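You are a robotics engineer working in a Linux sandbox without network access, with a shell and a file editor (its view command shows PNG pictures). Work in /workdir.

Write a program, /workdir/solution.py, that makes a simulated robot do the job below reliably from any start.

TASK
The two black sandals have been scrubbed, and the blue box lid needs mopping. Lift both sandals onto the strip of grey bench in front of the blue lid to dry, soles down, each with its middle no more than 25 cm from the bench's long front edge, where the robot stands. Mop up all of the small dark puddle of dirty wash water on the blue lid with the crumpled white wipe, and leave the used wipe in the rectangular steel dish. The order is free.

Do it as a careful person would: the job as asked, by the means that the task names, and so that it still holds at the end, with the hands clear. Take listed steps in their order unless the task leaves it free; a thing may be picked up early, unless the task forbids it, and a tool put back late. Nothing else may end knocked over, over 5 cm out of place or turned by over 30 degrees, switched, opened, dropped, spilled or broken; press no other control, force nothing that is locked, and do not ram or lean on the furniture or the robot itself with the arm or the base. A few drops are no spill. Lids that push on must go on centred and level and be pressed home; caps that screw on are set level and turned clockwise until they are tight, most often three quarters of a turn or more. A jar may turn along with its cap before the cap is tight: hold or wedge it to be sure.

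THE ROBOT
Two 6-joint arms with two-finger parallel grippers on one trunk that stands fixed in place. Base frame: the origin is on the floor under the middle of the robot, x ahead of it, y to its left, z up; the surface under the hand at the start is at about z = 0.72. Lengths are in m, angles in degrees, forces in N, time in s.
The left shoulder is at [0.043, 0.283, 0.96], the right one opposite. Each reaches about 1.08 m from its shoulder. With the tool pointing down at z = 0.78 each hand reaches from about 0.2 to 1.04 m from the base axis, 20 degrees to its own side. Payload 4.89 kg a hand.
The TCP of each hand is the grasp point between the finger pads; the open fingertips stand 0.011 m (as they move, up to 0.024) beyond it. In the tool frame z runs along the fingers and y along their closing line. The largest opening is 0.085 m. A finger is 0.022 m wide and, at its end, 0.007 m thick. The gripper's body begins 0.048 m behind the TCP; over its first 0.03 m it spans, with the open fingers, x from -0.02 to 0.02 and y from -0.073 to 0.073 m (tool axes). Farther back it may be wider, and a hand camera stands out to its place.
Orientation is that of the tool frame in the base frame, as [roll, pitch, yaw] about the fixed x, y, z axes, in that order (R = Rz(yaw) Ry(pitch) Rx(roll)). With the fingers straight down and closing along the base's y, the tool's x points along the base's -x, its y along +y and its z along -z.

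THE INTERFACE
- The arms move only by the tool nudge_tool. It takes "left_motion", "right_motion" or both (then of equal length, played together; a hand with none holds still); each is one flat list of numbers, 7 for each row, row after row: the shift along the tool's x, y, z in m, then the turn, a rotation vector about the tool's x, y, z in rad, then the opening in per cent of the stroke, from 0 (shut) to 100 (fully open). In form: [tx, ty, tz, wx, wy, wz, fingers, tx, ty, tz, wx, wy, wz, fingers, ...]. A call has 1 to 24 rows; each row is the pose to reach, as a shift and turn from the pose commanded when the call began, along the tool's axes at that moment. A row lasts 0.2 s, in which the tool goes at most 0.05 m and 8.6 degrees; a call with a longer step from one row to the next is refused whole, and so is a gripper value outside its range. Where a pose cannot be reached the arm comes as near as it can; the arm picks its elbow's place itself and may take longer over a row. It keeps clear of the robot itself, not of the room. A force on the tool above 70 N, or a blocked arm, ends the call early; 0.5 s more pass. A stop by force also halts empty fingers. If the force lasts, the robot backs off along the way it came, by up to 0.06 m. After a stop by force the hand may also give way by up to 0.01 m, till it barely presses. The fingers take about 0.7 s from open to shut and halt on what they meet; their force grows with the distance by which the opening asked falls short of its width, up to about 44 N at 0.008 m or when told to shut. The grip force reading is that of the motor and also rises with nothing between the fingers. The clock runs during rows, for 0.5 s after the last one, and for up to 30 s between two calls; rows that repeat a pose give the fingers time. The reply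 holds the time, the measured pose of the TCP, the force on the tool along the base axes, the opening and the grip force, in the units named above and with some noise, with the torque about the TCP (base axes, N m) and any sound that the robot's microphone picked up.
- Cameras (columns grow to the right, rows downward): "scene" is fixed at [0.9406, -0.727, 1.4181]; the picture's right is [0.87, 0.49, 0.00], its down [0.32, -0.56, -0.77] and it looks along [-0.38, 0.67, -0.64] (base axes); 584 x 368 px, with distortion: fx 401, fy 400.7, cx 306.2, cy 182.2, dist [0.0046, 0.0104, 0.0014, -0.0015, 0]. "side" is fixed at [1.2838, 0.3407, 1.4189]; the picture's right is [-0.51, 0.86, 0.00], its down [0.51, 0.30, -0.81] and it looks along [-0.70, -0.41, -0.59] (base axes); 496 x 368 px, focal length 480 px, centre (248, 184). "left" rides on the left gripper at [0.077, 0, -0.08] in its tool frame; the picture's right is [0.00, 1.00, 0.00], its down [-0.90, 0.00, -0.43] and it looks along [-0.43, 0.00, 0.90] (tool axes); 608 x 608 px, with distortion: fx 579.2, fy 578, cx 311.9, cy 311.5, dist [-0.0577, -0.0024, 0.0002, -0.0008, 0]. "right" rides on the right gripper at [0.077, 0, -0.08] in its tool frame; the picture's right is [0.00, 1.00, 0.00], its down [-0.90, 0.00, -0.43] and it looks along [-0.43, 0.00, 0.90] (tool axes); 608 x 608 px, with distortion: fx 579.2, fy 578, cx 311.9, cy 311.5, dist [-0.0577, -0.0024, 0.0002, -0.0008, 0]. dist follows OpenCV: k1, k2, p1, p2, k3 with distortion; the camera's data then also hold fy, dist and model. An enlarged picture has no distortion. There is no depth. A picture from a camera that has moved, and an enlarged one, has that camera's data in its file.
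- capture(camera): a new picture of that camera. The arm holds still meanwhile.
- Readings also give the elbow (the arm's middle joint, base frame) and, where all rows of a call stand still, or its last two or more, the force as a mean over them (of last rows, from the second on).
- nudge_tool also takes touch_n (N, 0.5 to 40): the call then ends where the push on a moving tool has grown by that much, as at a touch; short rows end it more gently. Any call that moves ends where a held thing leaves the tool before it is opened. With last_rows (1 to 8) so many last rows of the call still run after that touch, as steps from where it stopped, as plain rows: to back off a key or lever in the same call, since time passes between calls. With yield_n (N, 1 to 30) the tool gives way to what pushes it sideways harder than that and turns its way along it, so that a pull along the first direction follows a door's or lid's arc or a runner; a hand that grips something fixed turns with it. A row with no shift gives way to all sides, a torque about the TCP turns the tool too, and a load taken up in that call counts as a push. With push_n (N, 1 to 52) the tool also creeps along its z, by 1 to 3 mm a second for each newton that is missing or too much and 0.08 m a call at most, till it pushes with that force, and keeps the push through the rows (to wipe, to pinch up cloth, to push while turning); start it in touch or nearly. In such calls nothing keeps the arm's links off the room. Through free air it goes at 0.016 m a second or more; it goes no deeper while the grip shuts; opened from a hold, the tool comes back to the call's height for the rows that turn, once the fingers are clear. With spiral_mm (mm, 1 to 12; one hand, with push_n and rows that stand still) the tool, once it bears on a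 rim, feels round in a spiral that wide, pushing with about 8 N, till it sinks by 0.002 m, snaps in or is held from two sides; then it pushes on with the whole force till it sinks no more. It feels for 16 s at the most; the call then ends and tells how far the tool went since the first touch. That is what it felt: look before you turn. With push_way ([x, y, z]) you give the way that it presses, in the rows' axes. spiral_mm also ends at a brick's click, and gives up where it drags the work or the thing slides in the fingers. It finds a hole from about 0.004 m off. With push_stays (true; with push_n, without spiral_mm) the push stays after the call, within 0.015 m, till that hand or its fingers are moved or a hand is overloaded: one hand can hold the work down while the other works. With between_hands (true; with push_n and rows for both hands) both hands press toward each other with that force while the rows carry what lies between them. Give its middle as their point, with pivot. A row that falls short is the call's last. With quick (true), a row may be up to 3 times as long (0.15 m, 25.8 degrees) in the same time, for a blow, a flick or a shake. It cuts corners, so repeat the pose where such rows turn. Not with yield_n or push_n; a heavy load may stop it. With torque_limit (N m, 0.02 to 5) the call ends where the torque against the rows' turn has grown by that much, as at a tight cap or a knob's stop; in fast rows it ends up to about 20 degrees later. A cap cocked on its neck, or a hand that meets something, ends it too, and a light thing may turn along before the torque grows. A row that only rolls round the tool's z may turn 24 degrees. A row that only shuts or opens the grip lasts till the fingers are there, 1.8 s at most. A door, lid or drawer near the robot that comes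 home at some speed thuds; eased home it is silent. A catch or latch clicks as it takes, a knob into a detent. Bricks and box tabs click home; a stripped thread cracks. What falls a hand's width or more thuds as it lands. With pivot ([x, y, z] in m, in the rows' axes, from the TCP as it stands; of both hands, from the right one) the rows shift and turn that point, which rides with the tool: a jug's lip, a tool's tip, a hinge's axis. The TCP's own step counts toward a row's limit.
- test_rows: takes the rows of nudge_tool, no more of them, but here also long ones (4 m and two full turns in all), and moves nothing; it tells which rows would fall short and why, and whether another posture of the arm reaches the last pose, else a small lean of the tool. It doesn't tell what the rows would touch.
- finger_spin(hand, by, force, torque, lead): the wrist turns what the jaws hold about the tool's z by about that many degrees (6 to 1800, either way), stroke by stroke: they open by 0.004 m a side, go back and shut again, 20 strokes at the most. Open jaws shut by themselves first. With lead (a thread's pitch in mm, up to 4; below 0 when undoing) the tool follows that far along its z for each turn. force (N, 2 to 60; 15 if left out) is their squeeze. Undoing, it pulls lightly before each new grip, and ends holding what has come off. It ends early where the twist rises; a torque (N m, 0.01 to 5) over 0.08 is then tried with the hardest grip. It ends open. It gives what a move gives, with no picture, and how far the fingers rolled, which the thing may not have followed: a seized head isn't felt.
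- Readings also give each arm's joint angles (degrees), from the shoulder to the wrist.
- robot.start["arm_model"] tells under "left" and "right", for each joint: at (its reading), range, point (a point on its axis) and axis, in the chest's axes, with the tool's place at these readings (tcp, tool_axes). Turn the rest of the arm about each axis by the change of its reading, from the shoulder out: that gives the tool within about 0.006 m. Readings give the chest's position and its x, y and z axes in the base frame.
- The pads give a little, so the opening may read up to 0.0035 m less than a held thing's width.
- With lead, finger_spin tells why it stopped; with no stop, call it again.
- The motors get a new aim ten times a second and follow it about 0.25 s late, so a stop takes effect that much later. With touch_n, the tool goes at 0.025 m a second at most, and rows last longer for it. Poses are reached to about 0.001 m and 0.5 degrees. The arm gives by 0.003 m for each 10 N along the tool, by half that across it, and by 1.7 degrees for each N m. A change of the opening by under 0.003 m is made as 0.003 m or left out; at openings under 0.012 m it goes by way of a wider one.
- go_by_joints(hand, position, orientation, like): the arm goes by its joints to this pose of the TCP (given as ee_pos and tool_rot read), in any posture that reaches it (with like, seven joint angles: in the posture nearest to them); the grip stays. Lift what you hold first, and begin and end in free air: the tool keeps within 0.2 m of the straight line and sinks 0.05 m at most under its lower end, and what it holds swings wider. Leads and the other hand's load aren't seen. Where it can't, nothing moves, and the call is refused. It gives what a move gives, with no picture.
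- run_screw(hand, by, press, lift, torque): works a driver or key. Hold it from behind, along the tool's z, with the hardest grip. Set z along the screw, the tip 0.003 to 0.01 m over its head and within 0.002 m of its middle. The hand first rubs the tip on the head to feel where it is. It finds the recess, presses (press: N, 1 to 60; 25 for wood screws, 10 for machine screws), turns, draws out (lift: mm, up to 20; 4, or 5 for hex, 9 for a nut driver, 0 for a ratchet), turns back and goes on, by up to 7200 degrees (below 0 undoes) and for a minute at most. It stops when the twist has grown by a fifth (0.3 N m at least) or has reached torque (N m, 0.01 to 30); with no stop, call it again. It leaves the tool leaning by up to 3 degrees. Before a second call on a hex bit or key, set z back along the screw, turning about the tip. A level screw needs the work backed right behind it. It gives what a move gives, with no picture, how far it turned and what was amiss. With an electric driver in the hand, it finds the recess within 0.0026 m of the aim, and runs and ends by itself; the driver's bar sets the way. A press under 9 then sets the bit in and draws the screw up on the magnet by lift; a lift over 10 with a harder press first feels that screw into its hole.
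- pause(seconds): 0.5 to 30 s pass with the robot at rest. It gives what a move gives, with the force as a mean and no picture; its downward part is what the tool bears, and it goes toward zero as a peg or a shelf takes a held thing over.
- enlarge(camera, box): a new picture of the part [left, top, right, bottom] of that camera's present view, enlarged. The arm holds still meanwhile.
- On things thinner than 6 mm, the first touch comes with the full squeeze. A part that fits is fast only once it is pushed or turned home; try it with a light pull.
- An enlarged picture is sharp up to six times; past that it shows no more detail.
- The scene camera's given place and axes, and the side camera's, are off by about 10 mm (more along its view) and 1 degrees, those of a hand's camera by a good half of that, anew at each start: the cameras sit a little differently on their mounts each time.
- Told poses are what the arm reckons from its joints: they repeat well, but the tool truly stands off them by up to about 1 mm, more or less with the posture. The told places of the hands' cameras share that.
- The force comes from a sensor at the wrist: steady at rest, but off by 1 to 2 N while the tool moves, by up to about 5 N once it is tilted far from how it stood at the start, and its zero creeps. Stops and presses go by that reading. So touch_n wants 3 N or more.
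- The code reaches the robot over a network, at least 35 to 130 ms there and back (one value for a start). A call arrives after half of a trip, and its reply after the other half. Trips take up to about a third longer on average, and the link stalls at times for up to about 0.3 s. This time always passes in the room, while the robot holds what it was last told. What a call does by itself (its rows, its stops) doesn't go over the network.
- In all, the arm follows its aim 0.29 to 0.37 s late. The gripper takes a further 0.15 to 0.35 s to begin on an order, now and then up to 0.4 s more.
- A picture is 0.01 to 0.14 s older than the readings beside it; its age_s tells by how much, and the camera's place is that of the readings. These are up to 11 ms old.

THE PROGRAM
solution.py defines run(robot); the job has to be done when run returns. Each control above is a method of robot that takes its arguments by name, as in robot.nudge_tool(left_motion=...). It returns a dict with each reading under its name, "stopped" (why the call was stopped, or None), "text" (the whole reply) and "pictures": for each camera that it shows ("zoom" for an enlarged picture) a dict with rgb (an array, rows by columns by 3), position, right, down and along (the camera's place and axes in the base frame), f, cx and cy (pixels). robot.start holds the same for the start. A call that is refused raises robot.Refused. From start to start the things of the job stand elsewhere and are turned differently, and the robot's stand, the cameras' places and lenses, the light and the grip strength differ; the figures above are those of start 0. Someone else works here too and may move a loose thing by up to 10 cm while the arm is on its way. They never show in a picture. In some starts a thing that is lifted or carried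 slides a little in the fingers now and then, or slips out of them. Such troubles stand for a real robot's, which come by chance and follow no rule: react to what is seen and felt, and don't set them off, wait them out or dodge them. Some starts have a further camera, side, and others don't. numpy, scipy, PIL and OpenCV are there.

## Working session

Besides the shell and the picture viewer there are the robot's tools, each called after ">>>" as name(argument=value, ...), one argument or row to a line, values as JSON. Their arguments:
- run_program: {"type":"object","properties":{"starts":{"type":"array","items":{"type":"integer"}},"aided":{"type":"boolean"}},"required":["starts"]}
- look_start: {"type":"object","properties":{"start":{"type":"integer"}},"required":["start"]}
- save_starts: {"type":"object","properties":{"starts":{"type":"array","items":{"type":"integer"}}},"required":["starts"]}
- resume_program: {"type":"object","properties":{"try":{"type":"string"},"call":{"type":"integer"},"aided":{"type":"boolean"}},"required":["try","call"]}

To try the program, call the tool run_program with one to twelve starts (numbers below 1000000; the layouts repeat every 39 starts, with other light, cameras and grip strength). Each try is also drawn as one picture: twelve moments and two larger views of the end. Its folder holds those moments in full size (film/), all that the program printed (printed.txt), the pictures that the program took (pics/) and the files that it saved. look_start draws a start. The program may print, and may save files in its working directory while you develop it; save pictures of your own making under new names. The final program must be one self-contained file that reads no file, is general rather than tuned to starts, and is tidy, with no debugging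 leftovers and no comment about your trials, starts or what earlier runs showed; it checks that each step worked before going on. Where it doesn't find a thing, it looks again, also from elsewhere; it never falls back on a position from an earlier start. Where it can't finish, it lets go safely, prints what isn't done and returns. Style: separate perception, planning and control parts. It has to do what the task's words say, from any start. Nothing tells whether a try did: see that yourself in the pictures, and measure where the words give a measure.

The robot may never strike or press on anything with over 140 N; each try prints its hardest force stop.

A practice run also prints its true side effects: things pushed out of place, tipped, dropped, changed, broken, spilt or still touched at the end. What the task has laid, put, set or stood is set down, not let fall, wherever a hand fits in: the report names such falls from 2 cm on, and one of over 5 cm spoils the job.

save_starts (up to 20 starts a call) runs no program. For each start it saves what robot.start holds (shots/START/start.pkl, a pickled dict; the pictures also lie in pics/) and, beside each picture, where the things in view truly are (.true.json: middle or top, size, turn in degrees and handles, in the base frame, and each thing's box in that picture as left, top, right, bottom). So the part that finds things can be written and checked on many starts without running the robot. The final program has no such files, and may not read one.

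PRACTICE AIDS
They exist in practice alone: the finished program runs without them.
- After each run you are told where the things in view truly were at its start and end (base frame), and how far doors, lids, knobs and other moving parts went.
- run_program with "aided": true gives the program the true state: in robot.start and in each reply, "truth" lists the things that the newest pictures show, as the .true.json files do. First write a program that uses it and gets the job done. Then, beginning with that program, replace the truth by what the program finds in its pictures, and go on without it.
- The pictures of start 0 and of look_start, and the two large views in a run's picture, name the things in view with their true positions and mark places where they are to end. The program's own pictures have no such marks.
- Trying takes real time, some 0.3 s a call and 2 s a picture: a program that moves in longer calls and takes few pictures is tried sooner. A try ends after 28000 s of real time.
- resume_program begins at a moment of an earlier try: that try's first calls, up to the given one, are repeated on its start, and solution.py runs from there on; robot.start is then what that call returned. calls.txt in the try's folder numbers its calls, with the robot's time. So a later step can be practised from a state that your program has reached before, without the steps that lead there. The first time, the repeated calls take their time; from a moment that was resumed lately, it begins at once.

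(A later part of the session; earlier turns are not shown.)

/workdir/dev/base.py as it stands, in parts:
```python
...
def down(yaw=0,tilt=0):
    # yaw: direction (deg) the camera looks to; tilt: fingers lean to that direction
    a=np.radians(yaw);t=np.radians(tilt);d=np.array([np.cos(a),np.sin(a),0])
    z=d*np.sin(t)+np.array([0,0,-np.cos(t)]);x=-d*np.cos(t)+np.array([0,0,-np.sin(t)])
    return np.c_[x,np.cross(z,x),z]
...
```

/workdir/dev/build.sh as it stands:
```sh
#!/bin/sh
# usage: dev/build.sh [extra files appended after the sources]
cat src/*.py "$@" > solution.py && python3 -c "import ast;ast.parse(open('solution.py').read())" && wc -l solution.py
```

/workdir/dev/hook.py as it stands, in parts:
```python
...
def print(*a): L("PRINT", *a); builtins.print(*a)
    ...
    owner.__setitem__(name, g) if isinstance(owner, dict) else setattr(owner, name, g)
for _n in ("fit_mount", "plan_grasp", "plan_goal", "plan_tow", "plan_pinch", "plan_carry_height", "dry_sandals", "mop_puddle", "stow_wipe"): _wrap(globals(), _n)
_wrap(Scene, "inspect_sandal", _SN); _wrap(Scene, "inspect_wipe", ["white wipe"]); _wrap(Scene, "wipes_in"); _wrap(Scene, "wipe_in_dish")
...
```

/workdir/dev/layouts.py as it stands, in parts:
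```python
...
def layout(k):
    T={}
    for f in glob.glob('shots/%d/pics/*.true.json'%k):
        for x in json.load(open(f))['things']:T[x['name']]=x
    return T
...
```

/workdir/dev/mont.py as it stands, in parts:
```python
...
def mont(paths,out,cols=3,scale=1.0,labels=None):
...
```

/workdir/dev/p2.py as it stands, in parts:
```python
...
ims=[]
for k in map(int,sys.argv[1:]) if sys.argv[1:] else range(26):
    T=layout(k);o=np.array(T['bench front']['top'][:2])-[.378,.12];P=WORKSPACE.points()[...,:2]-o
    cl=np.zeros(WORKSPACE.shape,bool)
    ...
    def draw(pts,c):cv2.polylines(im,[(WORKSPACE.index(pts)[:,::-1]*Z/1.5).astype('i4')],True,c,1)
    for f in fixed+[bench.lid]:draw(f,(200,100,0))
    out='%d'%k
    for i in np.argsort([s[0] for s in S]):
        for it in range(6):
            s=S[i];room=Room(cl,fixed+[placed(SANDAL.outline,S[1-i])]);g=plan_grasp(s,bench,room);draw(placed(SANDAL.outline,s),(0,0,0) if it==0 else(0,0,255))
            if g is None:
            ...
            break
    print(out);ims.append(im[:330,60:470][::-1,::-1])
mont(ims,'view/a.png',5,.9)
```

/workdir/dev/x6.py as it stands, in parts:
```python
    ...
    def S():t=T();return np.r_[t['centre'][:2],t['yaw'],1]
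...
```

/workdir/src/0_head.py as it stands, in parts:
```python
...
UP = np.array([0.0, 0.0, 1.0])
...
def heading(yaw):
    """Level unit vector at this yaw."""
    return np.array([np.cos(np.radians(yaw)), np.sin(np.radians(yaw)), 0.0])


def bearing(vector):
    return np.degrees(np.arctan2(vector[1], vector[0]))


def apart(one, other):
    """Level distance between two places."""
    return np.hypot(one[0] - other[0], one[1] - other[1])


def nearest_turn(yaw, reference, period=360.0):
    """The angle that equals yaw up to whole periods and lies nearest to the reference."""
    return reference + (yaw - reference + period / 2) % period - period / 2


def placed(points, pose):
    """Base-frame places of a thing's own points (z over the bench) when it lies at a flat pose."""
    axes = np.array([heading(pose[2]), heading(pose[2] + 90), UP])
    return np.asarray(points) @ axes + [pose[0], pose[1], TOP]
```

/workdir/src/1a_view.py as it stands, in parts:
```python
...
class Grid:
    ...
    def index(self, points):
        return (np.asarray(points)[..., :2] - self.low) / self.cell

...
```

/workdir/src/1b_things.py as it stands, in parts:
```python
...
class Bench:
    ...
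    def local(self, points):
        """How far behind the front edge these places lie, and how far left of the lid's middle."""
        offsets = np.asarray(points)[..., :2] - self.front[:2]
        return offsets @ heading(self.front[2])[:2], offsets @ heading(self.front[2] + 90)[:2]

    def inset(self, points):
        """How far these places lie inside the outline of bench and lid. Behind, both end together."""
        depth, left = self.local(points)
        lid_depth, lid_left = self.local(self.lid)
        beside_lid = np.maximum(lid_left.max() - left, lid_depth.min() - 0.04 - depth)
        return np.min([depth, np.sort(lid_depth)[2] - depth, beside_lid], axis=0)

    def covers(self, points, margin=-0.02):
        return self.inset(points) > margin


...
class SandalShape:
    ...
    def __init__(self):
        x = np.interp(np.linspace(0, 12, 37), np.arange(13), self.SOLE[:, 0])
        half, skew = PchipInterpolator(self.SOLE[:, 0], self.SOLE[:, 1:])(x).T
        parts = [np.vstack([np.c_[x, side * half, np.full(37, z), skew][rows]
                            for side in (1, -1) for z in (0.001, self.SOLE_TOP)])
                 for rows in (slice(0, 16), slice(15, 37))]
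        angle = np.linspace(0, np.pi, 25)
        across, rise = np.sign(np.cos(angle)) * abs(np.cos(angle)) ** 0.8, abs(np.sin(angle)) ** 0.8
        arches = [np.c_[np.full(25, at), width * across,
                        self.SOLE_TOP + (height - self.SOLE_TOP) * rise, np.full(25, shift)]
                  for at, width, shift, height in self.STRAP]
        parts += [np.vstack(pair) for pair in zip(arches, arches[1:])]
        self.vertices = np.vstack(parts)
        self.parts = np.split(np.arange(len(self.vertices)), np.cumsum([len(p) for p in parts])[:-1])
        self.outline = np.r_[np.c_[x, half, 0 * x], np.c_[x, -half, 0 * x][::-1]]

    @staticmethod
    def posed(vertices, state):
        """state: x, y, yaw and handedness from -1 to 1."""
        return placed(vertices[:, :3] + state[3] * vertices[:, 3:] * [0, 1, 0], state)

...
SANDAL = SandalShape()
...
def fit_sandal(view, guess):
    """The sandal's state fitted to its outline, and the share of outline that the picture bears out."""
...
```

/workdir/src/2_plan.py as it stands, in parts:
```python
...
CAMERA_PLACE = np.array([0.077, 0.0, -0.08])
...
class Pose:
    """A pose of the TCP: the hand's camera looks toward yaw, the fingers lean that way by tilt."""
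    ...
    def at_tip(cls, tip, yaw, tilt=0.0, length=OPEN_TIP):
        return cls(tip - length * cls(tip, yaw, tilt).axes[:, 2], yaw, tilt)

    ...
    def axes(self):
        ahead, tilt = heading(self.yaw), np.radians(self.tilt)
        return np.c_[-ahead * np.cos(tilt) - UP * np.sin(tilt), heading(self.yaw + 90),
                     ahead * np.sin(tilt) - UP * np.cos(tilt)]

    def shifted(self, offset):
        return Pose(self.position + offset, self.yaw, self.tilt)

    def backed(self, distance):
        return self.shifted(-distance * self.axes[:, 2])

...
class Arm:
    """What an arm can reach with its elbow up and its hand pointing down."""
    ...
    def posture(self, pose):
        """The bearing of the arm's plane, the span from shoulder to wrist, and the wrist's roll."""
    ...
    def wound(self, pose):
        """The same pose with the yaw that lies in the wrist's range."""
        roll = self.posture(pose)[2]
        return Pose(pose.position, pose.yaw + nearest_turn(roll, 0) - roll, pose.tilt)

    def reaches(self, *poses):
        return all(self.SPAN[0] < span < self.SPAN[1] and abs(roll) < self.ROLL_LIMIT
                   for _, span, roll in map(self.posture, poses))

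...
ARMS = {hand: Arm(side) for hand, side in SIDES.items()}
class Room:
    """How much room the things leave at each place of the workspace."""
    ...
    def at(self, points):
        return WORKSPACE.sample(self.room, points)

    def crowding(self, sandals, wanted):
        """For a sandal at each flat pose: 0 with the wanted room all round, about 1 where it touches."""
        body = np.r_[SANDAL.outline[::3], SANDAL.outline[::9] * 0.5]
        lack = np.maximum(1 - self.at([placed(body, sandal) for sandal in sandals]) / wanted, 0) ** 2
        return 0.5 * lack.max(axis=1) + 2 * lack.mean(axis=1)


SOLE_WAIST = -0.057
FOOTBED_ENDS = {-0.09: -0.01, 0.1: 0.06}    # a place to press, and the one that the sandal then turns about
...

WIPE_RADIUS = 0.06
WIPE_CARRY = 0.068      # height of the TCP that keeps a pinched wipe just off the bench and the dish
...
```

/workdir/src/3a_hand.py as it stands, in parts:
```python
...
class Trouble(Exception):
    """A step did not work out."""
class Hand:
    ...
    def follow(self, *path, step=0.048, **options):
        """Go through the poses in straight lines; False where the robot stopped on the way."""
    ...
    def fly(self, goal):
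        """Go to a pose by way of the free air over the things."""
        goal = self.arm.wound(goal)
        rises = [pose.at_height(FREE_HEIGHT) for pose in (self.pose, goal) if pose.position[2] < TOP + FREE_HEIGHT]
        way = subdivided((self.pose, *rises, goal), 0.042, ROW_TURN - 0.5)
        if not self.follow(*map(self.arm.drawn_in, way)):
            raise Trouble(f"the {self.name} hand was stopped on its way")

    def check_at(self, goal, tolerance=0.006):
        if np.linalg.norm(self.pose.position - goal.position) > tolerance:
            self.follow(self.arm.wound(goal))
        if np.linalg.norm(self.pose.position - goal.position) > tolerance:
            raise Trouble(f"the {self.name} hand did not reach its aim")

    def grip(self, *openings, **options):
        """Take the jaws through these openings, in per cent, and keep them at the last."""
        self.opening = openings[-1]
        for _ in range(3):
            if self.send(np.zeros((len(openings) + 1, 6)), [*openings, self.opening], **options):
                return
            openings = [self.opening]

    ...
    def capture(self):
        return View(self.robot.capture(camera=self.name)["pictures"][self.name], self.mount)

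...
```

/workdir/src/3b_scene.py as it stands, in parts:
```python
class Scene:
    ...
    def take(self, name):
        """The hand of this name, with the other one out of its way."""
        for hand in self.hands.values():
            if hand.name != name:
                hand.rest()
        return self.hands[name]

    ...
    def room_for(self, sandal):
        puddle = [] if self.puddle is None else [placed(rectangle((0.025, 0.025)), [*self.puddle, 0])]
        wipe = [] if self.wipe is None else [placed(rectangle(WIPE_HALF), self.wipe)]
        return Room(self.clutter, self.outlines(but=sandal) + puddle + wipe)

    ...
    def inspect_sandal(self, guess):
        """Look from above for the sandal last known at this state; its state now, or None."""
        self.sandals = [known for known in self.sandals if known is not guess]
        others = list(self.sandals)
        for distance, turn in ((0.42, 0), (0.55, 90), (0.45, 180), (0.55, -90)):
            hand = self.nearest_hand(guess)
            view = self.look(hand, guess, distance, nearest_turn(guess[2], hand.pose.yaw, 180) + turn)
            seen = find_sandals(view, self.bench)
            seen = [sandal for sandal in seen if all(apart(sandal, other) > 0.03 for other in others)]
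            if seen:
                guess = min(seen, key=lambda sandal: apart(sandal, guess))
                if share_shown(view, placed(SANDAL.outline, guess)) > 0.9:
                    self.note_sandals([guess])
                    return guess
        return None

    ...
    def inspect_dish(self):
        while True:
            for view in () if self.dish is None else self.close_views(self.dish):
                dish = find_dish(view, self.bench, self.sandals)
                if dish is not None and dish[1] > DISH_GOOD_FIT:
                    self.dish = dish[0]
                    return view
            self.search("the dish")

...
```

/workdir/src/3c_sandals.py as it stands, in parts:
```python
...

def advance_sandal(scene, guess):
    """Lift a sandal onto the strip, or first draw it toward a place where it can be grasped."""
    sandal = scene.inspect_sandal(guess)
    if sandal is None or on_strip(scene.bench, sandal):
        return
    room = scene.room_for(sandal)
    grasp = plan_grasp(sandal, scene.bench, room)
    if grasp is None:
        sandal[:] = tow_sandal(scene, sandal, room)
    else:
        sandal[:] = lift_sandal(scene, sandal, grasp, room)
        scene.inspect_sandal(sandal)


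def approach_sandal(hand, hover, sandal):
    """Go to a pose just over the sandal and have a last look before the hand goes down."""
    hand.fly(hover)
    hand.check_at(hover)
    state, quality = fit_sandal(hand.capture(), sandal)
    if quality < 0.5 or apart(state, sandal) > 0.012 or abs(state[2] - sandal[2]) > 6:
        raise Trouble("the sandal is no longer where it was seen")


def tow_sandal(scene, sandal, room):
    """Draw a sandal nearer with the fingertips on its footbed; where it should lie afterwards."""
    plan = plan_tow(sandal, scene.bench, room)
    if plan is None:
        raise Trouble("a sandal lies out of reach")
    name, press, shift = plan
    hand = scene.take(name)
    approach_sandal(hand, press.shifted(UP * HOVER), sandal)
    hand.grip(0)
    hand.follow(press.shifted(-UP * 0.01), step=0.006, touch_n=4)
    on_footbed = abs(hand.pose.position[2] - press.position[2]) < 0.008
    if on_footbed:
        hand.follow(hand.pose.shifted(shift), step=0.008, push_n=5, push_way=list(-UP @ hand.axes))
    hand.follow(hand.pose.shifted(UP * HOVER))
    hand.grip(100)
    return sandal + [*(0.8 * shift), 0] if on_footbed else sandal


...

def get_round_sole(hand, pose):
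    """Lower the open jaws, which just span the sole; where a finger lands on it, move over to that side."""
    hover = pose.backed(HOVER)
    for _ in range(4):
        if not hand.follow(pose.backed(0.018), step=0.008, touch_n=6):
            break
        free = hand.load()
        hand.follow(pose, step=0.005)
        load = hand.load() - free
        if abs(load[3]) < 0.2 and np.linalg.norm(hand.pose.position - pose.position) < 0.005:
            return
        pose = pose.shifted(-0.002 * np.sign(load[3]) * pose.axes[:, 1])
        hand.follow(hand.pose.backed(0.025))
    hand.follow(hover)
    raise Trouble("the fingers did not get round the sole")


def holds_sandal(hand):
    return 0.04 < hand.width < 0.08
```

View /workdir/start0/pics/000_side.png

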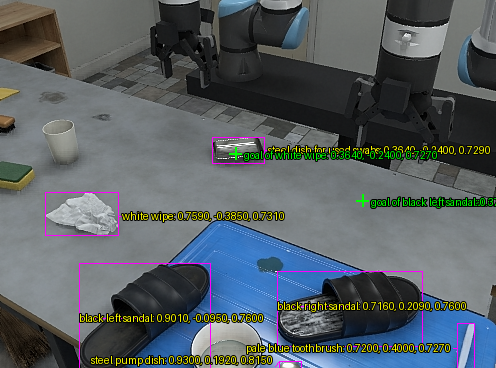

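```bash
cd /workdir; python3 - <<'EOF'
import re
p='src/2_plan.py';s=open(p).read()
a=s.index('SOLE_WAIST = -0.057');b=s.index('WIPE_RADIUS = 0.06')
new='''SOLE_WAIST = -0.057     # just behind the strap: the nearest to its middle that the jaws span a sandal
END_CHORD = 0.075       # how wide a piece of the sole's round ends the jaws take
HOVER = 0.08
CARRY_LIFT, TOW_LIFT = 0.03, 0.005
GOAL_DEPTH = 0.17
STRIP_DEPTHS = (0.08, 0.225)


def on_strip(bench, sandal):
    depth, left = bench.local(sandal)
    return STRIP_DEPTHS[0] < depth < STRIP_DEPTHS[1] and abs(left) < bench.local(bench.lid)[1].max() - 0.03


@dataclass(frozen=True)
class SoleGrasp:
    """The jaws round the sole: the fingertips' place and the hand's yaw in the sandal's frame, and its tilt."""
    hand: str
    tip: tuple
    turn: float
    tilt: float

    def pose(self, sandal):
        return Pose.at_tip(placed([*self.tip, 0.012], sandal), sandal[2] + self.turn, self.tilt)

    def fingers(self, sandal):
        pose = self.pose(sandal)
        return pose.position + np.outer([-0.06, 0.06], pose.axes[:, 1])

    def strain(self, sandal):
        """Grows as the grasp leans and as it nears the limits of arm and wrist."""
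        _, span, roll = ARMS[self.hand].posture(self.pose(sandal))
        return 20 * max(span, 0.7) + abs(abs(self.tilt) - 7) / 5 + abs(roll) / 60


def grasps_at(sandal, tip, inward, lean):
    """The grasps with the fingers leaning inward that the wrists allow, each with the span that it asks."""
    for (hand, arm), flip in itertools.product(ARMS.items(), (0, 180)):
        pose = arm.wound(SoleGrasp(hand, tip, inward + flip, -lean if flip else lean).pose(sandal))
        _, span, roll = arm.posture(pose)
        if abs(roll) < arm.ROLL_LIMIT and span > arm.SPAN[0]:
            yield SoleGrasp(hand, tip, pose.yaw - sandal[2], pose.tilt), max(span, arm.posture(pose.backed(HOVER))[1])


def waist_grasps(sandal):
    for lean in range(0, 21, 5):
        yield from grasps_at(sandal, (SOLE_WAIST + 0.0003 * lean, -0.0017 * sandal[3]), 0, lean)


def end_grasps(sandal):
    """Grasps on the heel and the toe, from straight before them or aslant."""
    outline = SANDAL.posed(SANDAL.rim, [0, 0, 0, sandal[3]])
    for outward in (-20, 0, 20, 140, 160, 180, 200, 220):
        along, across = outline @ heading(outward), outline @ heading(outward + 90)
        cut = next(cut for cut in along.max() - np.arange(0.028, 0, -0.001) if np.ptp(across[along > cut]) < END_CHORD)
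        middle = (across[along > cut].min() + across[along > cut].max()) / 2
        tip = (cut + 0.011) * heading(outward) + middle * heading(outward + 90)
        for lean in range(0, 31, 10):
            yield from grasps_at(sandal, tuple(tip[:2]), outward + 180, lean)


def grasp_lack(sandal, bench, room):
    """By how much a sandal lies too far off, too near the bench's back edge or too near a thing to be lifted."""
    grasp, span = min(waist_grasps(sandal), key=lambda option: option[1])
    fingers = grasp.fingers(sandal)
    return max(span - Arm.SPAN[1], 0.03 - bench.inset(fingers.mean(axis=0)), 0.012 - room.at(fingers).min())


def plan_goal(sandal, grasp, bench, room):
    """A roomy place on the strip before the lid, best with the sandal square to the bench, or None."""
    arm = ARMS[grasp.hand]
    half = bench.local(bench.lid)[1].max() - 0.08
    goals = [np.r_[placed([GOAL_DEPTH, left, 0], bench.front)[:2], yaw, sandal[3]]
             for left in np.arange(-half, half, 0.02)
             for yaw in nearest_turn(bench.front[2], sandal[2], 180) + np.arange(-180, 181, 15)]
    goals = np.array([goal for goal in goals if arm.reaches(grasp.pose(goal))])
    if not len(goals):
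        return None
    costs = (10 * room.crowding(goals, 0.02) + 2 * room.crowding(goals, 0.07)
             + 3 * abs(bench.local(goals)[1] - 0.11 * arm.side)
             + 0.5 * abs(np.sin(np.radians(goals[:, 2] - bench.front[2]))) + abs(goals[:, 2] - sandal[2]) / 200)
    goal = goals[costs.argmin()]
    return goal if room.crowding([goal], 0.02)[0] < 0.5 else None


def plan_route(sandal, goal, grasp, bench, room):
    """The sandal's states on a way to the goal that keeps over the bench and clear of things, or None."""
    aside = np.r_[heading(bearing(goal - sandal) + 90), 0.0]
    routes = []
    for share, offset, turned in itertools.product((0.2, 0.4, 0.6, 0.8), np.arange(-0.2, 0.21, 0.04), (0, 0.5, 1)):
        via = sandal + (goal - sandal) * [share, share, turned, 0] + offset * aside
        route = np.r_[np.linspace(sandal, via, 10), np.linspace(via, goal, 10)[1:]]
        steps = np.linalg.norm(np.diff(route, axis=0) * [1, 1, 0.002, 0], axis=1)
        if bench.covers(via, 0.05):
            routes.append((steps @ (1 + 20 * room.crowding(route[1:], 0.04)), route))
    for _, route in sorted(routes, key=lambda option: option[0]):
        if ARMS[grasp.hand].reaches(*(grasp.pose(state).shifted(UP * CARRY_LIFT) for state in route)):
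            return route[[0, 9, 18]]
    return None


def plan_lift(sandal, bench, room):
    """A grasp at the waist and a route to the strip, or None."""
    if grasp_lack(sandal, bench, room) > 0:
        return None
    grasps = [grasp for grasp, span in waist_grasps(sandal) if span <= Arm.SPAN[1]]
    for grasp in sorted(grasps, key=lambda grasp: grasp.strain(sandal)):
        goal = plan_goal(sandal, grasp, bench, room)
        route = None if goal is None else plan_route(sandal, goal, grasp, bench, room)
        if route is not None:
            return grasp, route
    return None


def plan_tow(sandal, bench, room):
    """A grasp on one end of the sole and a short route to where the sandal can be lifted, or None."""
    grasps = []
    for grasp, span in end_grasps(sandal):
        pose = grasp.pose(sandal)
        if span < Arm.SPAN[1] and room.at(grasp.fingers(sandal)).min() > 0.005:
            camera_room = room.at([pose.position + pose.axes @ CAMERA_PLACE])[0]
            aslant = abs(nearest_turn(grasp.turn, 0, 180))
            grasps.append((0.1 * grasp.strain(sandal) + aslant / 100 + 20 * max(0.04 - camera_room, 0), grasp))
    options = []
    for way, length, turn in itertools.product(range(90, 271, 15), (0.03, 0.05, 0.08, 0.11), range(-30, 31, 15)):
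        route = np.linspace(sandal, sandal + [*(length * heading(bench.front[2] + way)[:2]), turn, 0], 5)
        if bench.inset(route[1:]).min() < min(bench.inset(sandal), 0.08):
            continue
        cost = (5 * room.crowding(route[1:], 0.03).mean() + 40 * max(grasp_lack(route[-1], bench, room) + 0.015, 0)
                + 4 * length + abs(turn) / 100)
        for strain, grasp in grasps:
            tail = [-0.5 * grasp.tip[0], 0, 0]
            skid = (placed(tail, route[-1]) - placed(tail, sandal)) @ heading(route[2, 2] + 90)
            options.append((cost + strain + 8 * abs(skid), grasp, route[::2]))
    for _, grasp, route in sorted(options, key=lambda option: option[0]):
        if ARMS[grasp.hand].reaches(*map(grasp.pose, route)):
            return grasp, route
    return None


'''
open(p,'w').write(s[:a]+new+s[b:])
p='src/1b_things.py';s=open(p).read()
s=s.replace('''        self.outline = np.r_[np.c_[x, half, 0 * x], np.c_[x, -half, 0 * x][::-1]]
''','''        outline = np.r_[np.c_[x, half, 0 * x, skew], np.c_[x, -half, 0 * x, skew][::-1]]
        self.outline = outline[:, :3]
        self.rim = np.linspace(outline, np.roll(outline, 1, axis=0), 8).reshape(-1, 4)
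''')
open(p,'w').write(s)
p='src/3c_sandals.py';s=open(p).read()
a=s.index('def advance_sandal');b=s.index('def get_round_sole')
new='''def advance_sandal(scene, guess):
    """Lift a sandal onto the strip, or first draw it to a place where it can be lifted."""
    sandal = scene.inspect_sandal(guess)
    if sandal is None or on_strip(scene.bench, sandal):
        return
    room = scene.room_for(sandal)
    if plan := plan_lift(sandal, scene.bench, room):
        sandal[:] = move_sandal(scene, *plan, CARRY_LIFT, 0.025)
        scene.inspect_sandal(sandal)
    elif plan := plan_tow(sandal, scene.bench, room):
        sandal[:] = move_sandal(scene, *plan, TOW_LIFT, 0.012)
    else:
        raise Trouble("a sandal lies out of reach")


def move_sandal(scene, grasp, route, lift, step):
    """Take a sandal along a route, raised by lift; where it should lie afterwards."""
    sandal = route[0]
    hand = scene.take(grasp.hand)
    approach_sandal(hand, grasp.pose(sandal).backed(HOVER), sandal)
    get_round_sole(hand, grasp.pose(sandal))
    hand.grip(0)
    for state, pace in zip(route, (0.01, step, step)):
        if not holds_sandal(hand) or not hand.follow(grasp.pose(state).shifted(UP * lift), step=pace):
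            break
    state = np.r_[0, 0, hand.pose.yaw - grasp.turn, sandal[3]]
    state[:2] = (hand.pose.position - grasp.pose(state).position)[:2]
    if holds_sandal(hand):
        hand.follow(grasp.pose(state).shifted(UP * 0.001), step=0.006, touch_n=12)
    else:
        print("The sandal is not in the fingers.")
    hand.grip(100)
    hand.follow(hand.pose.backed(HOVER), step=0.015)
    return state


def approach_sandal(hand, hover, sandal):
    """Go to a pose just over the sandal and have a last look before the hand goes down."""
    hand.fly(hover)
    hand.check_at(hover)
    state, quality = fit_sandal(hand.capture(), sandal)
    if quality < 0.5 or apart(state, sandal) > 0.012 or abs(state[2] - sandal[2]) > 6:
        raise Trouble("the sandal is no longer where it was seen")


'''
s=s[:a]+new+s[b:]
s=s.replace('return 0.04 < hand.width < 0.08','return 0.025 < hand.width < 0.08')
open(p,'w').write(s)
p='src/3b_scene.py';s=open(p).read()
s=s.replace("((0.42, 0), (0.55, 90), (0.45, 180), (0.55, -90))","((0.42, 0), (0.45, 0), (0.55, 90), (0.55, -90))").replace("guess)) > 0.9:","guess)) > 0.8:")
open(p,'w').write(s)
p='dev/hook.py';s=open(p).read()
s=s.replace('"plan_grasp", "plan_goal", ','"plan_lift", ')
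open(p,'w').write(s)
p='dev/p2.py';s=open(p).read()
a=s.index('            s=S[i];room');b=s.index('    print(out)')
s=s[:a]+'''            s=S[i];room=Room(cl,fixed+[placed(SANDAL.outline,S[1-i])]);t0=time.time();pl=plan_lift(s,bench,room);draw(placed(SANDAL.outline,s),(0,0,0) if it==0 else(0,0,255))
            if pl is None:
                pl=plan_tow(s,bench,room)
                if pl is None:out+=' NOTOW';break
                g,r=pl;S[i]=r[-1];draw(g.fingers(s),(255,0,255))
                out+=' tow(%s %s T%d t%d d%s %.0fs)'%(g.hand[0],np.round(np.array(g.tip)*1e3),g.turn,g.tilt,((r[-1]-s)[:3]*[100,100,1]).round(),time.time()-t0);continue
            g,r=pl;goal=r[-1]
            out+=' LIFT(%s %d l%d) %s'%(g.hand[0],g.turn,g.tilt,goal[:3].round(2))
            S[i]=goal;draw(placed(SANDAL.outline,r[1]),(200,200,200));draw(placed(SANDAL.outline,goal),(0,160,0))
            break
'''+s[b:]
open(p,'w').write(s)
EOF
python3 dev/p2.py
```

```text
0 LIFT(l -180 l-5) [  0.41   0.27 180.  ] tow(r [123.  -3.] T-180 t10 d[-8.  0.  0.] 1s) LIFT(r -180 l-5) [  0.41   0.05 180.  ]
1 LIFT(l -180 l-5) [  0.41   0.32 180.  ] tow(r [123.  -3.] T180 t10 d[-6. -6.  0.] 1s) LIFT(r 180 l0) [   0.41    0.1  -180.  ]
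2 LIFT(l -180 l-5) [  0.46   0.37 180.  ] tow(r [123.  -3.] T180 t10 d[-11.   0.   0.] 1s) tow(r [123.  -3.] T180 t10 d[-3. -1.  0.] 1s) LIFT(l 180 l0) [   0.46    0.21 -180.  ]
3 LIFT(l -180 l-5) [  0.46   0.37 180.  ] tow(l [123.  -3.] T-180 t10 d[ -8.   2. -30.] 1s) LIFT(r 0 l5) [  0.46   0.15 180.  ]
4 LIFT(l -180 l-5) [  0.41   0.32 180.  ] tow(r [123.  -3.] T180 t10 d[-8. -2.  0.] 1s) LIFT(r 180 l0) [   0.41    0.1  -180.  ]
5 LIFT(l -180 l-5) [  0.41   0.37 180.  ] LIFT(l 0 l10) [0.41 0.17 0.  ]
6 LIFT(l -180 l-5) [  0.41   0.32 180.  ] tow(l [123.  -3.] T-180 t10 d[-8.  0. 15.] 1s) LIFT(r -180 l0) [  0.41   0.1  180.  ]
7 LIFT(l -180 l-5) [  0.41   0.32 180.  ] LIFT(r 0 l5) [0.41 0.1  0.  ]
8 LIFT(l -180 l-5) [  0.41   0.32 180.  ] LIFT(r 0 l5) [0.41 0.1  0.  ]
9 LIFT(l -180 l-5) [  0.41   0.27 180.  ] LIFT(r 0 l5) [0.41 0.05 0.  ]
10 LIFT(l -180 l-5) [  0.46   0.37 180.  ] tow(l [123.  -3.] T180 t10 d[-11.   0.   0.] 1s) tow(r [123.  -3.] T180 t10 d[-3.  0.  0.] 1s) LIFT(l 180 l0) [   0.46    0.21 -180.  ]
11 LIFT(l -180 l-5) [  0.41   0.32 180.  ] tow(r [123.  -3.] T-180 t10 d[-8.  0.  0.] 1s) LIFT(r -180 l0) [  0.41   0.1  180.  ]
12 LIFT(l -180 l-5) [  0.41   0.27 180.  ] LIFT(r -180 l0) [  0.41   0.05 180.  ]
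13 LIFT(l -180 l-5) [  0.41   0.27 180.  ] tow(r [123.  -3.] T180 t10 d[-3. -2.  0.] 1s) LIFT(r 180 l-5) [   0.41    0.05 -180.  ]
14 LIFT(l -180 l-5) [  0.41   0.32 180.  ] tow(l [123.  -3.] T-180 t10 d[-8.  0.  0.] 1s) LIFT(r -180 l0) [  0.41   0.1  180.  ]
15 LIFT(l -180 l-5) [  0.41   0.32 180.  ] tow(r [123.  -3.] T0 t-10 d[-5. -1. 15.] 1s) LIFT(r -180 l0) [  0.41   0.1  180.  ]
16 LIFT(l -180 l-5) [  0.41   0.37 180.  ] tow(l [123.  -3.] T-180 t10 d[-11.   0.  15.] 1s) LIFT(l -180 l0) [  0.41   0.21 180.  ]
17 LIFT(l 180 l-5) [   0.41    0.37 -180.  ] tow(l [123.  -3.] T-180 t10 d[-5.  0.  0.] 1s) LIFT(r -180 l-5) [  0.41   0.15 180.  ]
18 LIFT(l -180 l-5) [  0.41   0.32 180.  ] tow(l [123.  -3.] T-180 t0 d[ -5.   0. -15.] 1s) LIFT(r -180 l-5) [  0.41   0.1  180.  ]
19 LIFT(l -180 l-5) [  0.41   0.32 180.  ] tow(l [123.  -3.] T-180 t10 d[-8.  0.  0.] 1s) LIFT(r -180 l0) [  0.41   0.1  180.  ]
20 LIFT(l -180 l-5) [  0.41   0.32 180.  ] LIFT(r 0 l10) [0.41 0.1  0.  ]
21 LIFT(l -180 l-5) [  0.41   0.27 180.  ] LIFT(l 0 l5) [0.41 0.11 0.  ]
22 LIFT(l -180 l-5) [  0.46   0.32 180.  ] tow(r [123.  -3.] T180 t10 d[-11.  -3.   0.] 1s) LIFT(r 180 l0) [   0.46    0.1  -180.  ]
23 LIFT(l -180 l-5) [  0.46   0.37 180.  ] LIFT(l 0 l10) [0.46 0.21 0.  ]
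24 LIFT(l -180 l-5) [  0.41   0.27 180.  ] tow(r [123.  -3.] T180 t10 d[-8. -2.  0.] 2s) LIFT(r 180 l-5) [   0.41    0.05 -180.  ]
25 LIFT(l -180 l-5) [  0.41   0.32 180.  ] LIFT(r 0 l20) [0.41 0.1  0.  ]
```

```bash
cd /workdir; python3 - <<'EOF'
s=open('dev/p2.py').read()
s=s.replace("range(26):","range(100,140):").replace("T=layout(k);o=","T=layout(2);rng=np.random.default_rng(k);o=")
s=s.replace("    Z=2;","""    while True:
        S[1]=np.r_[o+[rng.uniform(.87,.96),rng.uniform(-.25,-.05)],rng.uniform(-180,180),-1]
        if Room(cl,fixed+[placed(SANDAL.outline,S[0])]).at(placed(SANDAL.outline,S[1])).min()>.003:break
    Z=2;""").replace("out='%d'%k","out='%d %s'%(k,S[1][:3].round(2))").replace("out+=' LIFT(%s %d l%d) %s'%(g.hand[0],g.turn,g.tilt,goal[:3].round(2))","out+=' LIFT(%s %d l%d)'%(g.hand[0],g.turn,g.tilt) if i else ''").replace("mont(ims,'view/a.png',5,.9)","mont(ims[:30],'view/b.png',6,.7)")
open('dev/p3.py','w').write(s)
EOF
python3 dev/p3.py
```

```text
100 [  1.    -0.03 -76.01] tow(l [-119.    1.] T179 t-30 d[-3. -2. 30.] 1s) LIFT(l 0 l15)
101 [  1.    -0.08 102.53] tow(r [-115.   20.] T-40 t30 d[ -3.   0. -30.] 1s) LIFT(r 0 l15)
102 [  0.93  -0.03 116.58] tow(l [123.  -3.] T-180 t10 d[ -5.   1. -15.] 1s) LIFT(r 0 l5)
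103 [   1.      0.02 -142.72] tow(r [123.  -3.] T180 t10 d[-11.   0. -15.] 1s) tow(r [123.  -3.] T180 t10 d[-11.  -3.   0.] 1s) LIFT(l 180 l-5)
104 [   1.     -0.01 -102.21] tow(r [120. -14.] T-20 t-10 d[-7. -4. 30.] 1s) LIFT(l 0 l15)
105 [   0.98    0.05 -145.18] tow(r [123.  -3.] T180 t10 d[-11.  -3. -15.] 1s) tow(r [123.  -3.] T180 t10 d[-8. -2.  0.] 1s) LIFT(l 180 l-5)
106 [   1.01   -0.14 -135.8 ] tow(r [123.  -3.] T0 t-10 d[ -6. -10.  30.] 1s) tow(r [124.  11.] T20 t0 d[  0. -11.  15.] 1s) LIFT(r 180 l0)
107 [ 0.98 -0.05  0.99] LIFT(r 0 l10)
108 [   1.     -0.02 -137.55] tow(r [123.  -3.] T180 t10 d[-11.   0.  30.] 1s) tow(r [123.  -3.] T0 t-10 d[-3.  1.  0.] 2s) LIFT(l 180 l-5)
109 [   0.95   -0.03 -109.98] tow(r [123.  -3.] T0 t-10 d[-3. -1. 30.] 1s) LIFT(l 0 l15)
110 [ 1.   -0.05 76.51] tow(r [-117.   10.] T-20 t10 d[ -2.  -2. -15.] 1s) LIFT(r 0 l15)
111 [ 0.93 -0.12  2.15] LIFT(r 0 l10)
112 [ 0.92 -0.13 -1.28] LIFT(r 0 l10)
113 [  0.97  -0.06 179.59] tow(r [123.  -3.] T-180 t10 d[-11.  -3.   0.] 1s) tow(r [123.  -3.] T-180 t10 d[-5.  0.  0.] 1s) LIFT(r -180 l-5)
114 [  0.99  -0.12 -23.98] LIFT(r 0 l10)
115 [ 0.98 -0.03 15.9 ] LIFT(r 0 l10)
116 [  0.94   0.03 164.58] tow(l [124.  11.] T-160 t10 d[-11.   0.  15.] 1s) tow(l [123.  -3.] T-180 t10 d[-3.  0.  0.] 1s) LIFT(l -180 l0)
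117 [ 1.   -0.12 37.46] LIFT(r 0 l10)
118 [   0.94   -0.04 -166.8 ] tow(r [123.  -3.] T180 t10 d[-11.  -3.   0.] 1s) LIFT(r 180 l0)
119 [  1.01  -0.   114.85] tow(l [123.  -3.] T0 t-20 d[-10.  -6. -15.] 1s) LIFT(r 0 l5)
120 [  1.    -0.14 -89.61] tow(r [120. -14.] T160 t20 d[-8.  8. 15.] 1s) LIFT(l 0 l15)
121 [  0.98  -0.09 116.73] tow(l [124.  11.] T-160 t20 d[ -3.   0. -30.] 1s) LIFT(r 0 l10)
122 [  0.99  -0.11 -44.07] tow(l [-119.    1.] T0 t20 d[-4.  4.  0.] 1s) LIFT(l 0 l20)
123 [   0.98   -0.14 -100.67] tow(r [123.  -3.] T180 t10 d[-8.  8. 15.] 1s) LIFT(l 0 l15)
124 [  0.99   0.01 168.89] tow(l [123.  -3.] T-180 t10 d[-11.  -3. -30.] 1s) tow(l [123.  -3.] T0 t-10 d[-5.  0.  0.] 1s) LIFT(r -180 l-5)
125 [  1.    -0.05 -39.54] tow(l [-119.    1.] T0 t10 d[-2.  2.  0.] 1s) LIFT(l 0 l15)
126 [   0.92    0.04 -156.19] tow(r [123.  -3.] T180 t10 d[-11.  -3.   0.] 2s) LIFT(l 180 l0)
127 [  0.93  -0.11 -72.24] tow(l [-119.    1.] T0 t10 d[-1.  3.  0.] 2s) LIFT(l 0 l15)
128 [  0.98  -0.06 -23.92] LIFT(r 0 l15)
129 [  0.95  -0.1  143.33] tow(l [123.  -3.] T-180 t10 d[-11.   3.   0.] 1s) LIFT(r -180 l-5)
130 [  0.96  -0.13 -69.86] tow(l [-119.    1.] T0 t20 d[-3.  2. 15.] 1s) LIFT(r 0 l5)
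131 [ 0.98 -0.03 11.64] LIFT(r 0 l10)
132 [ 1.    0.02 39.56] LIFT(r 0 l20)
133 [  1.01  -0.05 -50.09] tow(l [-119.    1.] T0 t10 d[-4.  4.  0.] 1s) LIFT(l 0 l15)
134 [ 1.01 -0.05 15.91] LIFT(r 0 l15)
135 [  0.97  -0.09 144.27] tow(l [123.  -3.] T-180 t10 d[-11.   0.   0.] 1s) LIFT(r -180 l0)
136 [0.95 0.02 2.22] LIFT(l 0 l10)
137 [  1.    -0.09 -26.3 ] LIFT(r 0 l20)
138 [ 0.97  0.01 21.77] LIFT(r 0 l10)
139 [   0.96   -0.03 -128.94] tow(r [123.  -3.] T0 t-10 d[-8.  0. 30.] 1s) LIFT(l 0 l10)
```

```bash
cd /workdir; sed -i 's/(0.03, 0.05, 0.08, 0.11), range(-30, 31, 15)/(0.03, 0.06, 0.1, 0.14), range(-30, 31, 15)/' src/2_plan.py; cat > dev/x7.py <<'EOF'


def mop_and_stow(scene, mop):
    return None
EOF
dev/build.sh dev/x7.py dev/hook.py
```

```text
1488 solution.py
```

>>> run_program(
  starts=[2],
  aided=true,
)

```text
start 2: the program ran to its end; ended at 268 s after 141 calls; force stops 0; side effects: none; picture: runs/027_start2/film.png
truly, at the start (base frame, m): black right sandal middle [0.766, 0.309, 0.76], turned 136.0 degrees; bench front top [0.428, 0.22, 0.72], turned -90.0 degrees; black left sandal middle [0.948, 0.029, 0.76], turned -162.0 degrees; white wipe middle [0.809, -0.285, 0.731], its own corners [[0.805, -0.205, 0.727], [0.737, -0.35, 0.722], [0.851, -0.383, 0.72], [0.83, -0.211, 0.725]], 61% lying open; steel dish for used swabs middle [0.559, -0.404, 0.729], turned -22.0 degrees; cream brush cup middle [0.66, -0.52, 0.768], turned -90.0 degrees; yellow hand brush middle [0.49, 0.6, 0.732], turned -90.0 degrees
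truly, at the end (base frame, m): black right sandal middle [0.454, 0.418, 0.76], turned -179.0 degrees; bench front top [0.428, 0.22, 0.72], turned -90.0 degrees; black left sandal middle [0.448, 0.301, 0.76], turned 180.0 degrees; white wipe middle [0.809, -0.285, 0.731], its own corners [[0.805, -0.205, 0.727], [0.737, -0.35, 0.722], [0.851, -0.383, 0.72], [0.83, -0.211, 0.725]], 61% lying open; steel dish for used swabs middle [0.559, -0.404, 0.729], turned -22.0 degrees; yellow hand brush middle [0.49, 0.6, 0.732], turned -90.0 degrees; yellow tape roll middle [0.43, 0.75, 0.735], turned -90.0 degrees; cream brush cup middle [0.66, -0.52, 0.768], turned -90.0 degrees
truly, parts that move: steel pump dish slides from 0 (shut) to 6 (open) mm: -0 at the start, -0 to -0 on the way, -0 at the end
Trying again: the sandal is no longer where it was seen.
None
```

```bash
cd /workdir; cut -c1-260 runs/027_start2/log.txt | grep -v '   #' ; grep '   #' runs/027_start2/log.txt | cut -c1-170 | tail -32
```

```text
  50.0 fit_mount None  cpu 0.0
  73.2 fit_mount None  cpu 0.4
  73.2 things [0.284 0.388 0.   ] [0.9941 0.2927] ['ERR [6.6 2.9] dyaw -0.0 tilt 0 z 0.76', 'ERR [3.1 2.1] dyaw -0.2 tilt 0 z 0.76'] dish ERR [-1.6  0.3] dyaw -0.5 tilt 0 z 0.729 wipe [ 0.8051 -0.2989 85.6258] ERR [ -3.9 -13.9] dyaw 85.6 tilt None z 0.731
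  86.4 inspect_sandal [  0.7663   0.3136 135.7792   0.7181] ERR [0.3 4.6] dyaw -0.2 tilt 0 z 0.76 cpu 1.0
  86.4 plan_lift [SoleGrasp(hand='left', tip=(-0.0555, np.float64(-0.001220806510398319)), turn=np.float64(-180.0), tilt=-5), ([[  0.7663,   0.3136, 135.7792,   0.7181],       [  0.7039,   0.3349, 157.8896,   0.7181],       [  0.454 ,   0.42  , 180.    ,   0.7
 119.4 inspect_sandal [  0.4521   0.4219 180.7652   0.5056] ERR [-1.9  3.9] dyaw -0.2 tilt 0 z 0.76 cpu 1.2
 124.9 inspect_sandal [  0.9498   0.0261 198.5304  -0.4048] ERR [ 1.8 -2.9] dyaw 0.5 tilt 0 z 0.76 cpu 0.7
 124.9 plan_lift None  cpu 0.0
 124.9 plan_tow [SoleGrasp(hand='right', tip=(np.float64(0.12271710016878062), np.float64(0.01127104042662501)), turn=np.float64(-159.99999999999997), tilt=10), ([[  0.9498,   0.0261, 198.5304,  -0.4048],       [  0.9003,  -0.0234, 213.5304,  -0.4048],       [
 136.1 PRINT Trying again: the sandal is no longer where it was seen.
 155.7 inspect_sandal [  0.9052   0.0547 195.3904  -0.7267] ERR [ 2.2 -0.3] dyaw -0.6 tilt 0 z 0.76 cpu 1.7
 155.7 plan_lift None  cpu 0.0
 155.7 plan_tow [SoleGrasp(hand='left', tip=(np.float64(0.12300000000000001), np.float64(-0.0018765933612432464)), turn=np.float64(-360.0), tilt=-10), ([[  0.9052,   0.0547, 195.3904,  -0.7267],       [  0.8922,   0.0622, 195.3904,  -0.7267],       [  0.8792, 
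 180.4 inspect_sandal [  0.8787   0.0693 194.4738  -0.7587] ERR [ 1.7 -0.7] dyaw -0.5 tilt 0 z 0.76 cpu 0.6
 180.4 plan_lift None  cpu 0.0
 180.4 plan_tow [SoleGrasp(hand='left', tip=(np.float64(0.12300000000000001), np.float64(-0.0019591296723197385)), turn=np.float64(-360.0), tilt=-10), ([[  0.8787,   0.0693, 194.4738,  -0.7587],       [  0.8637,   0.0693, 194.4738,  -0.7587],       [  0.8487, 
 205.6 inspect_sandal [  0.8479   0.0694 194.9345  -0.6761] ERR [ 1.9 -0.6] dyaw -1.1 tilt 0 z 0.76 cpu 0.7
 205.6 plan_lift None  cpu 0.0
 205.6 plan_tow [SoleGrasp(hand='left', tip=(np.float64(0.12300000000000001), np.float64(-0.00174592979016832)), turn=np.float64(-360.0), tilt=0), ([[  0.8479,   0.0694, 194.9345,  -0.6761],       [  0.835 ,   0.0619, 194.9345,  -0.6761],       [  0.822 ,   0.
 231.3 inspect_sandal [  0.8258   0.0532 195.5759  -0.6298] ERR [ 3.8 -0.8] dyaw 0.6 tilt 0 z 0.76 cpu 0.7
 231.3 plan_lift [SoleGrasp(hand='left', tip=(-0.057, np.float64(0.001070621525615691)), turn=np.float64(-180.00000000000003), tilt=0), ([[  0.8258,   0.0532, 195.5759,  -0.6298],       [  0.4921,   0.0347, 180.    ,  -0.6298],       [  0.454 ,   0.3   , 180. 
 264.1 inspect_sandal [  0.4463   0.3025 180.3462  -0.7191] ERR [-1.7  1.5] dyaw 0.3 tilt 0 z 0.76 cpu 1.1
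 264.1 dry_sandals True  cpu 14.2
 264.1 PRINT None
 267.5 end
 176.5    #90 left [0.757, 0.0388, 0.7472] F [0.7, 0.6, 0.3] w 0.0852 0.1   S[0.877 0.070 -165 t0 f0] 
 187.9    #96 left [0.7546, 0.0383, 0.761] F [-0.9, 0.3, -0.7] w 0.0852 0.1 {'touch_n': 6}  S[0.877 0.070 -165 t0 f0] 
 189.1    #97 left [0.7546, 0.0386, 0.7609] F [-0.6, 0.3, -0.6] w 0.0852 0.0   S[0.877 0.070 -165 t0 f0] 
 190.7    #98 left [0.7571, 0.0398, 0.7428] F [-0.1, -0.9, 0.0] w 0.0852 0.2   S[0.877 0.070 -165 t0 f0] 
 191.8    #99 left [0.7573, 0.04, 0.743] F [0.0, -0.4, -0.1] w 0.0852 0.0   S[0.877 0.070 -165 t0 f0] 
 194.0    #100 left [0.7572, 0.0402, 0.7469] F [-1.4, -1.0, 6.7] w 0.0528 37.8   S[0.878 0.070 -164 t0 f0] 
 195.0    #101 left [0.7574, 0.0403, 0.7471] F [-1.7, -0.1, 6.5] w 0.052 36.1   S[0.878 0.070 -165 t0 f0] 
 196.2    #102 left [0.7443, 0.0402, 0.7468] F [4.3, 1.5, 4.6] w 0.052 35.4   S[0.865 0.069 -165 t1 f-1] 
 198.3    #103 left [0.7255, 0.0399, 0.7472] F [1.6, 1.5, 3.1] w 0.0516 42.2   S[0.847 0.070 -165 t0 f0] 
 199.3    #104 left [0.7252, 0.0396, 0.747] F [-0.2, 1.5, 6.8] w 0.0516 42.7 {'touch_n': 12}  S[0.846 0.070 -164 t1 f-1] 
 201.7    #105 left [0.725, 0.0397, 0.7472] F [0.6, 0.4, -0.8] w 0.0852 0.0   S[0.846 0.070 -164 t0 f0] 
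 213.1    #111 left [0.7285, 0.0389, 0.7605] F [-0.1, -0.1, 0.1] w 0.0852 0.0 {'touch_n': 6}  S[0.846 0.070 -164 t0 f0] 
 214.3    #112 left [0.7286, 0.0389, 0.7606] F [0.0, 0.2, 0.2] w 0.0852 0.0   S[0.846 0.070 -164 t0 f0] 
 215.8    #113 left [0.7289, 0.0396, 0.7433] F [0.1, 0.1, -0.4] w 0.0852 0.1   S[0.846 0.070 -164 t0 f0] 
 217.0    #114 left [0.7289, 0.0396, 0.7434] F [0.1, 0.1, -0.4] w 0.0852 0.0   S[0.846 0.070 -164 t0 f0] 
 218.4    #115 left [0.729, 0.0393, 0.7439] F [0.0, 0.7, -0.8] w 0.0652 36.1   S[0.848 0.071 -163 t0 f0] stopped in row 2 (left hand): the held thing left the tool; the c
 220.4    #116 left [0.73, 0.0397, 0.7461] F [-1.3, 3.7, 10.8] w 0.0516 38.5   S[0.848 0.070 -164 t0 f0] 
 221.3    #117 left [0.7278, 0.0395, 0.7463] F [1.4, 1.2, 0.8] w 0.0512 38.1   S[0.847 0.069 -165 t0 f0] 
 222.5    #118 left [0.7151, 0.0313, 0.7467] F [0.0, -0.4, -2.1] w 0.0512 37.7   S[0.834 0.060 -165 t0 f0] 
 223.8    #119 left [0.7032, 0.0249, 0.7488] F [0.2, 0.3, -2.5] w 0.0512 37.5   S[0.822 0.054 -165 t0 f2] 
 224.8    #120 left [0.7029, 0.0247, 0.7458] F [-1.1, -0.9, 2.7] w 0.0512 37.4 {'touch_n': 12}  S[0.821 0.054 -165 t1 f-1] 
 227.4    #121 left [0.703, 0.0247, 0.7459] F [-0.3, -0.2, 0.3] w 0.0852 0.2   S[0.822 0.054 -165 t0 f0] 
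 242.4    #128 left [0.8814, 0.0678, 0.761] F [-0.1, -0.5, 0.2] w 0.0852 0.1 {'touch_n': 6}  S[0.822 0.054 -165 t0 f0] 
 243.5    #129 left [0.8813, 0.0678, 0.761] F [-0.4, -0.4, 0.0] w 0.0852 0.0   S[0.822 0.054 -165 t0 f0] 
 245.1    #130 left [0.8804, 0.0672, 0.7431] F [0.1, 1.3, 0.3] w 0.0852 0.1   S[0.822 0.054 -165 t0 f0] 
 246.3    #131 left [0.8803, 0.067, 0.743] F [0.0, 1.3, 0.7] w 0.0852 0.0   S[0.822 0.053 -165 t0 f0] 
 248.5    #132 left [0.8807, 0.0674, 0.7462] F [-3.4, 3.3, 9.3] w 0.0564 44.9   S[0.820 0.053 -165 t0 f0] 
 249.8    #133 left [0.8812, 0.0673, 0.7692] F [0.2, -0.8, -2.7] w 0.0556 41.1   S[0.820 0.052 -165 t0 f23] 
 253.4    #134 left [0.5487, 0.0346, 0.7741] F [0.6, 0.0, -2.2] w 0.0556 41.0   S[0.486 0.037 180 t0 f28] 
 256.3    #135 left [0.5106, 0.2984, 0.7737] F [-0.2, -0.2, -1.9] w 0.0556 40.9   S[0.454 0.418 -179 t0 f0] S[0.448 0.301 180 t0 f27] 
 258.3    #136 left [0.5114, 0.2987, 0.7462] F [0.9, 1.3, 3.0] w 0.0556 41.2 {'touch_n': 12}  S[0.454 0.418 -179 t0 f0] S[0.449 0.301 180 t0 f0] 
 260.2    #137 left [0.5113, 0.2986, 0.7463] F [0.2, 0.3, 0.8] w 0.0848 0.1   S[0.454 0.418 -179 t0 f0] S[0.448 0.301 180 t0 f0] 
```

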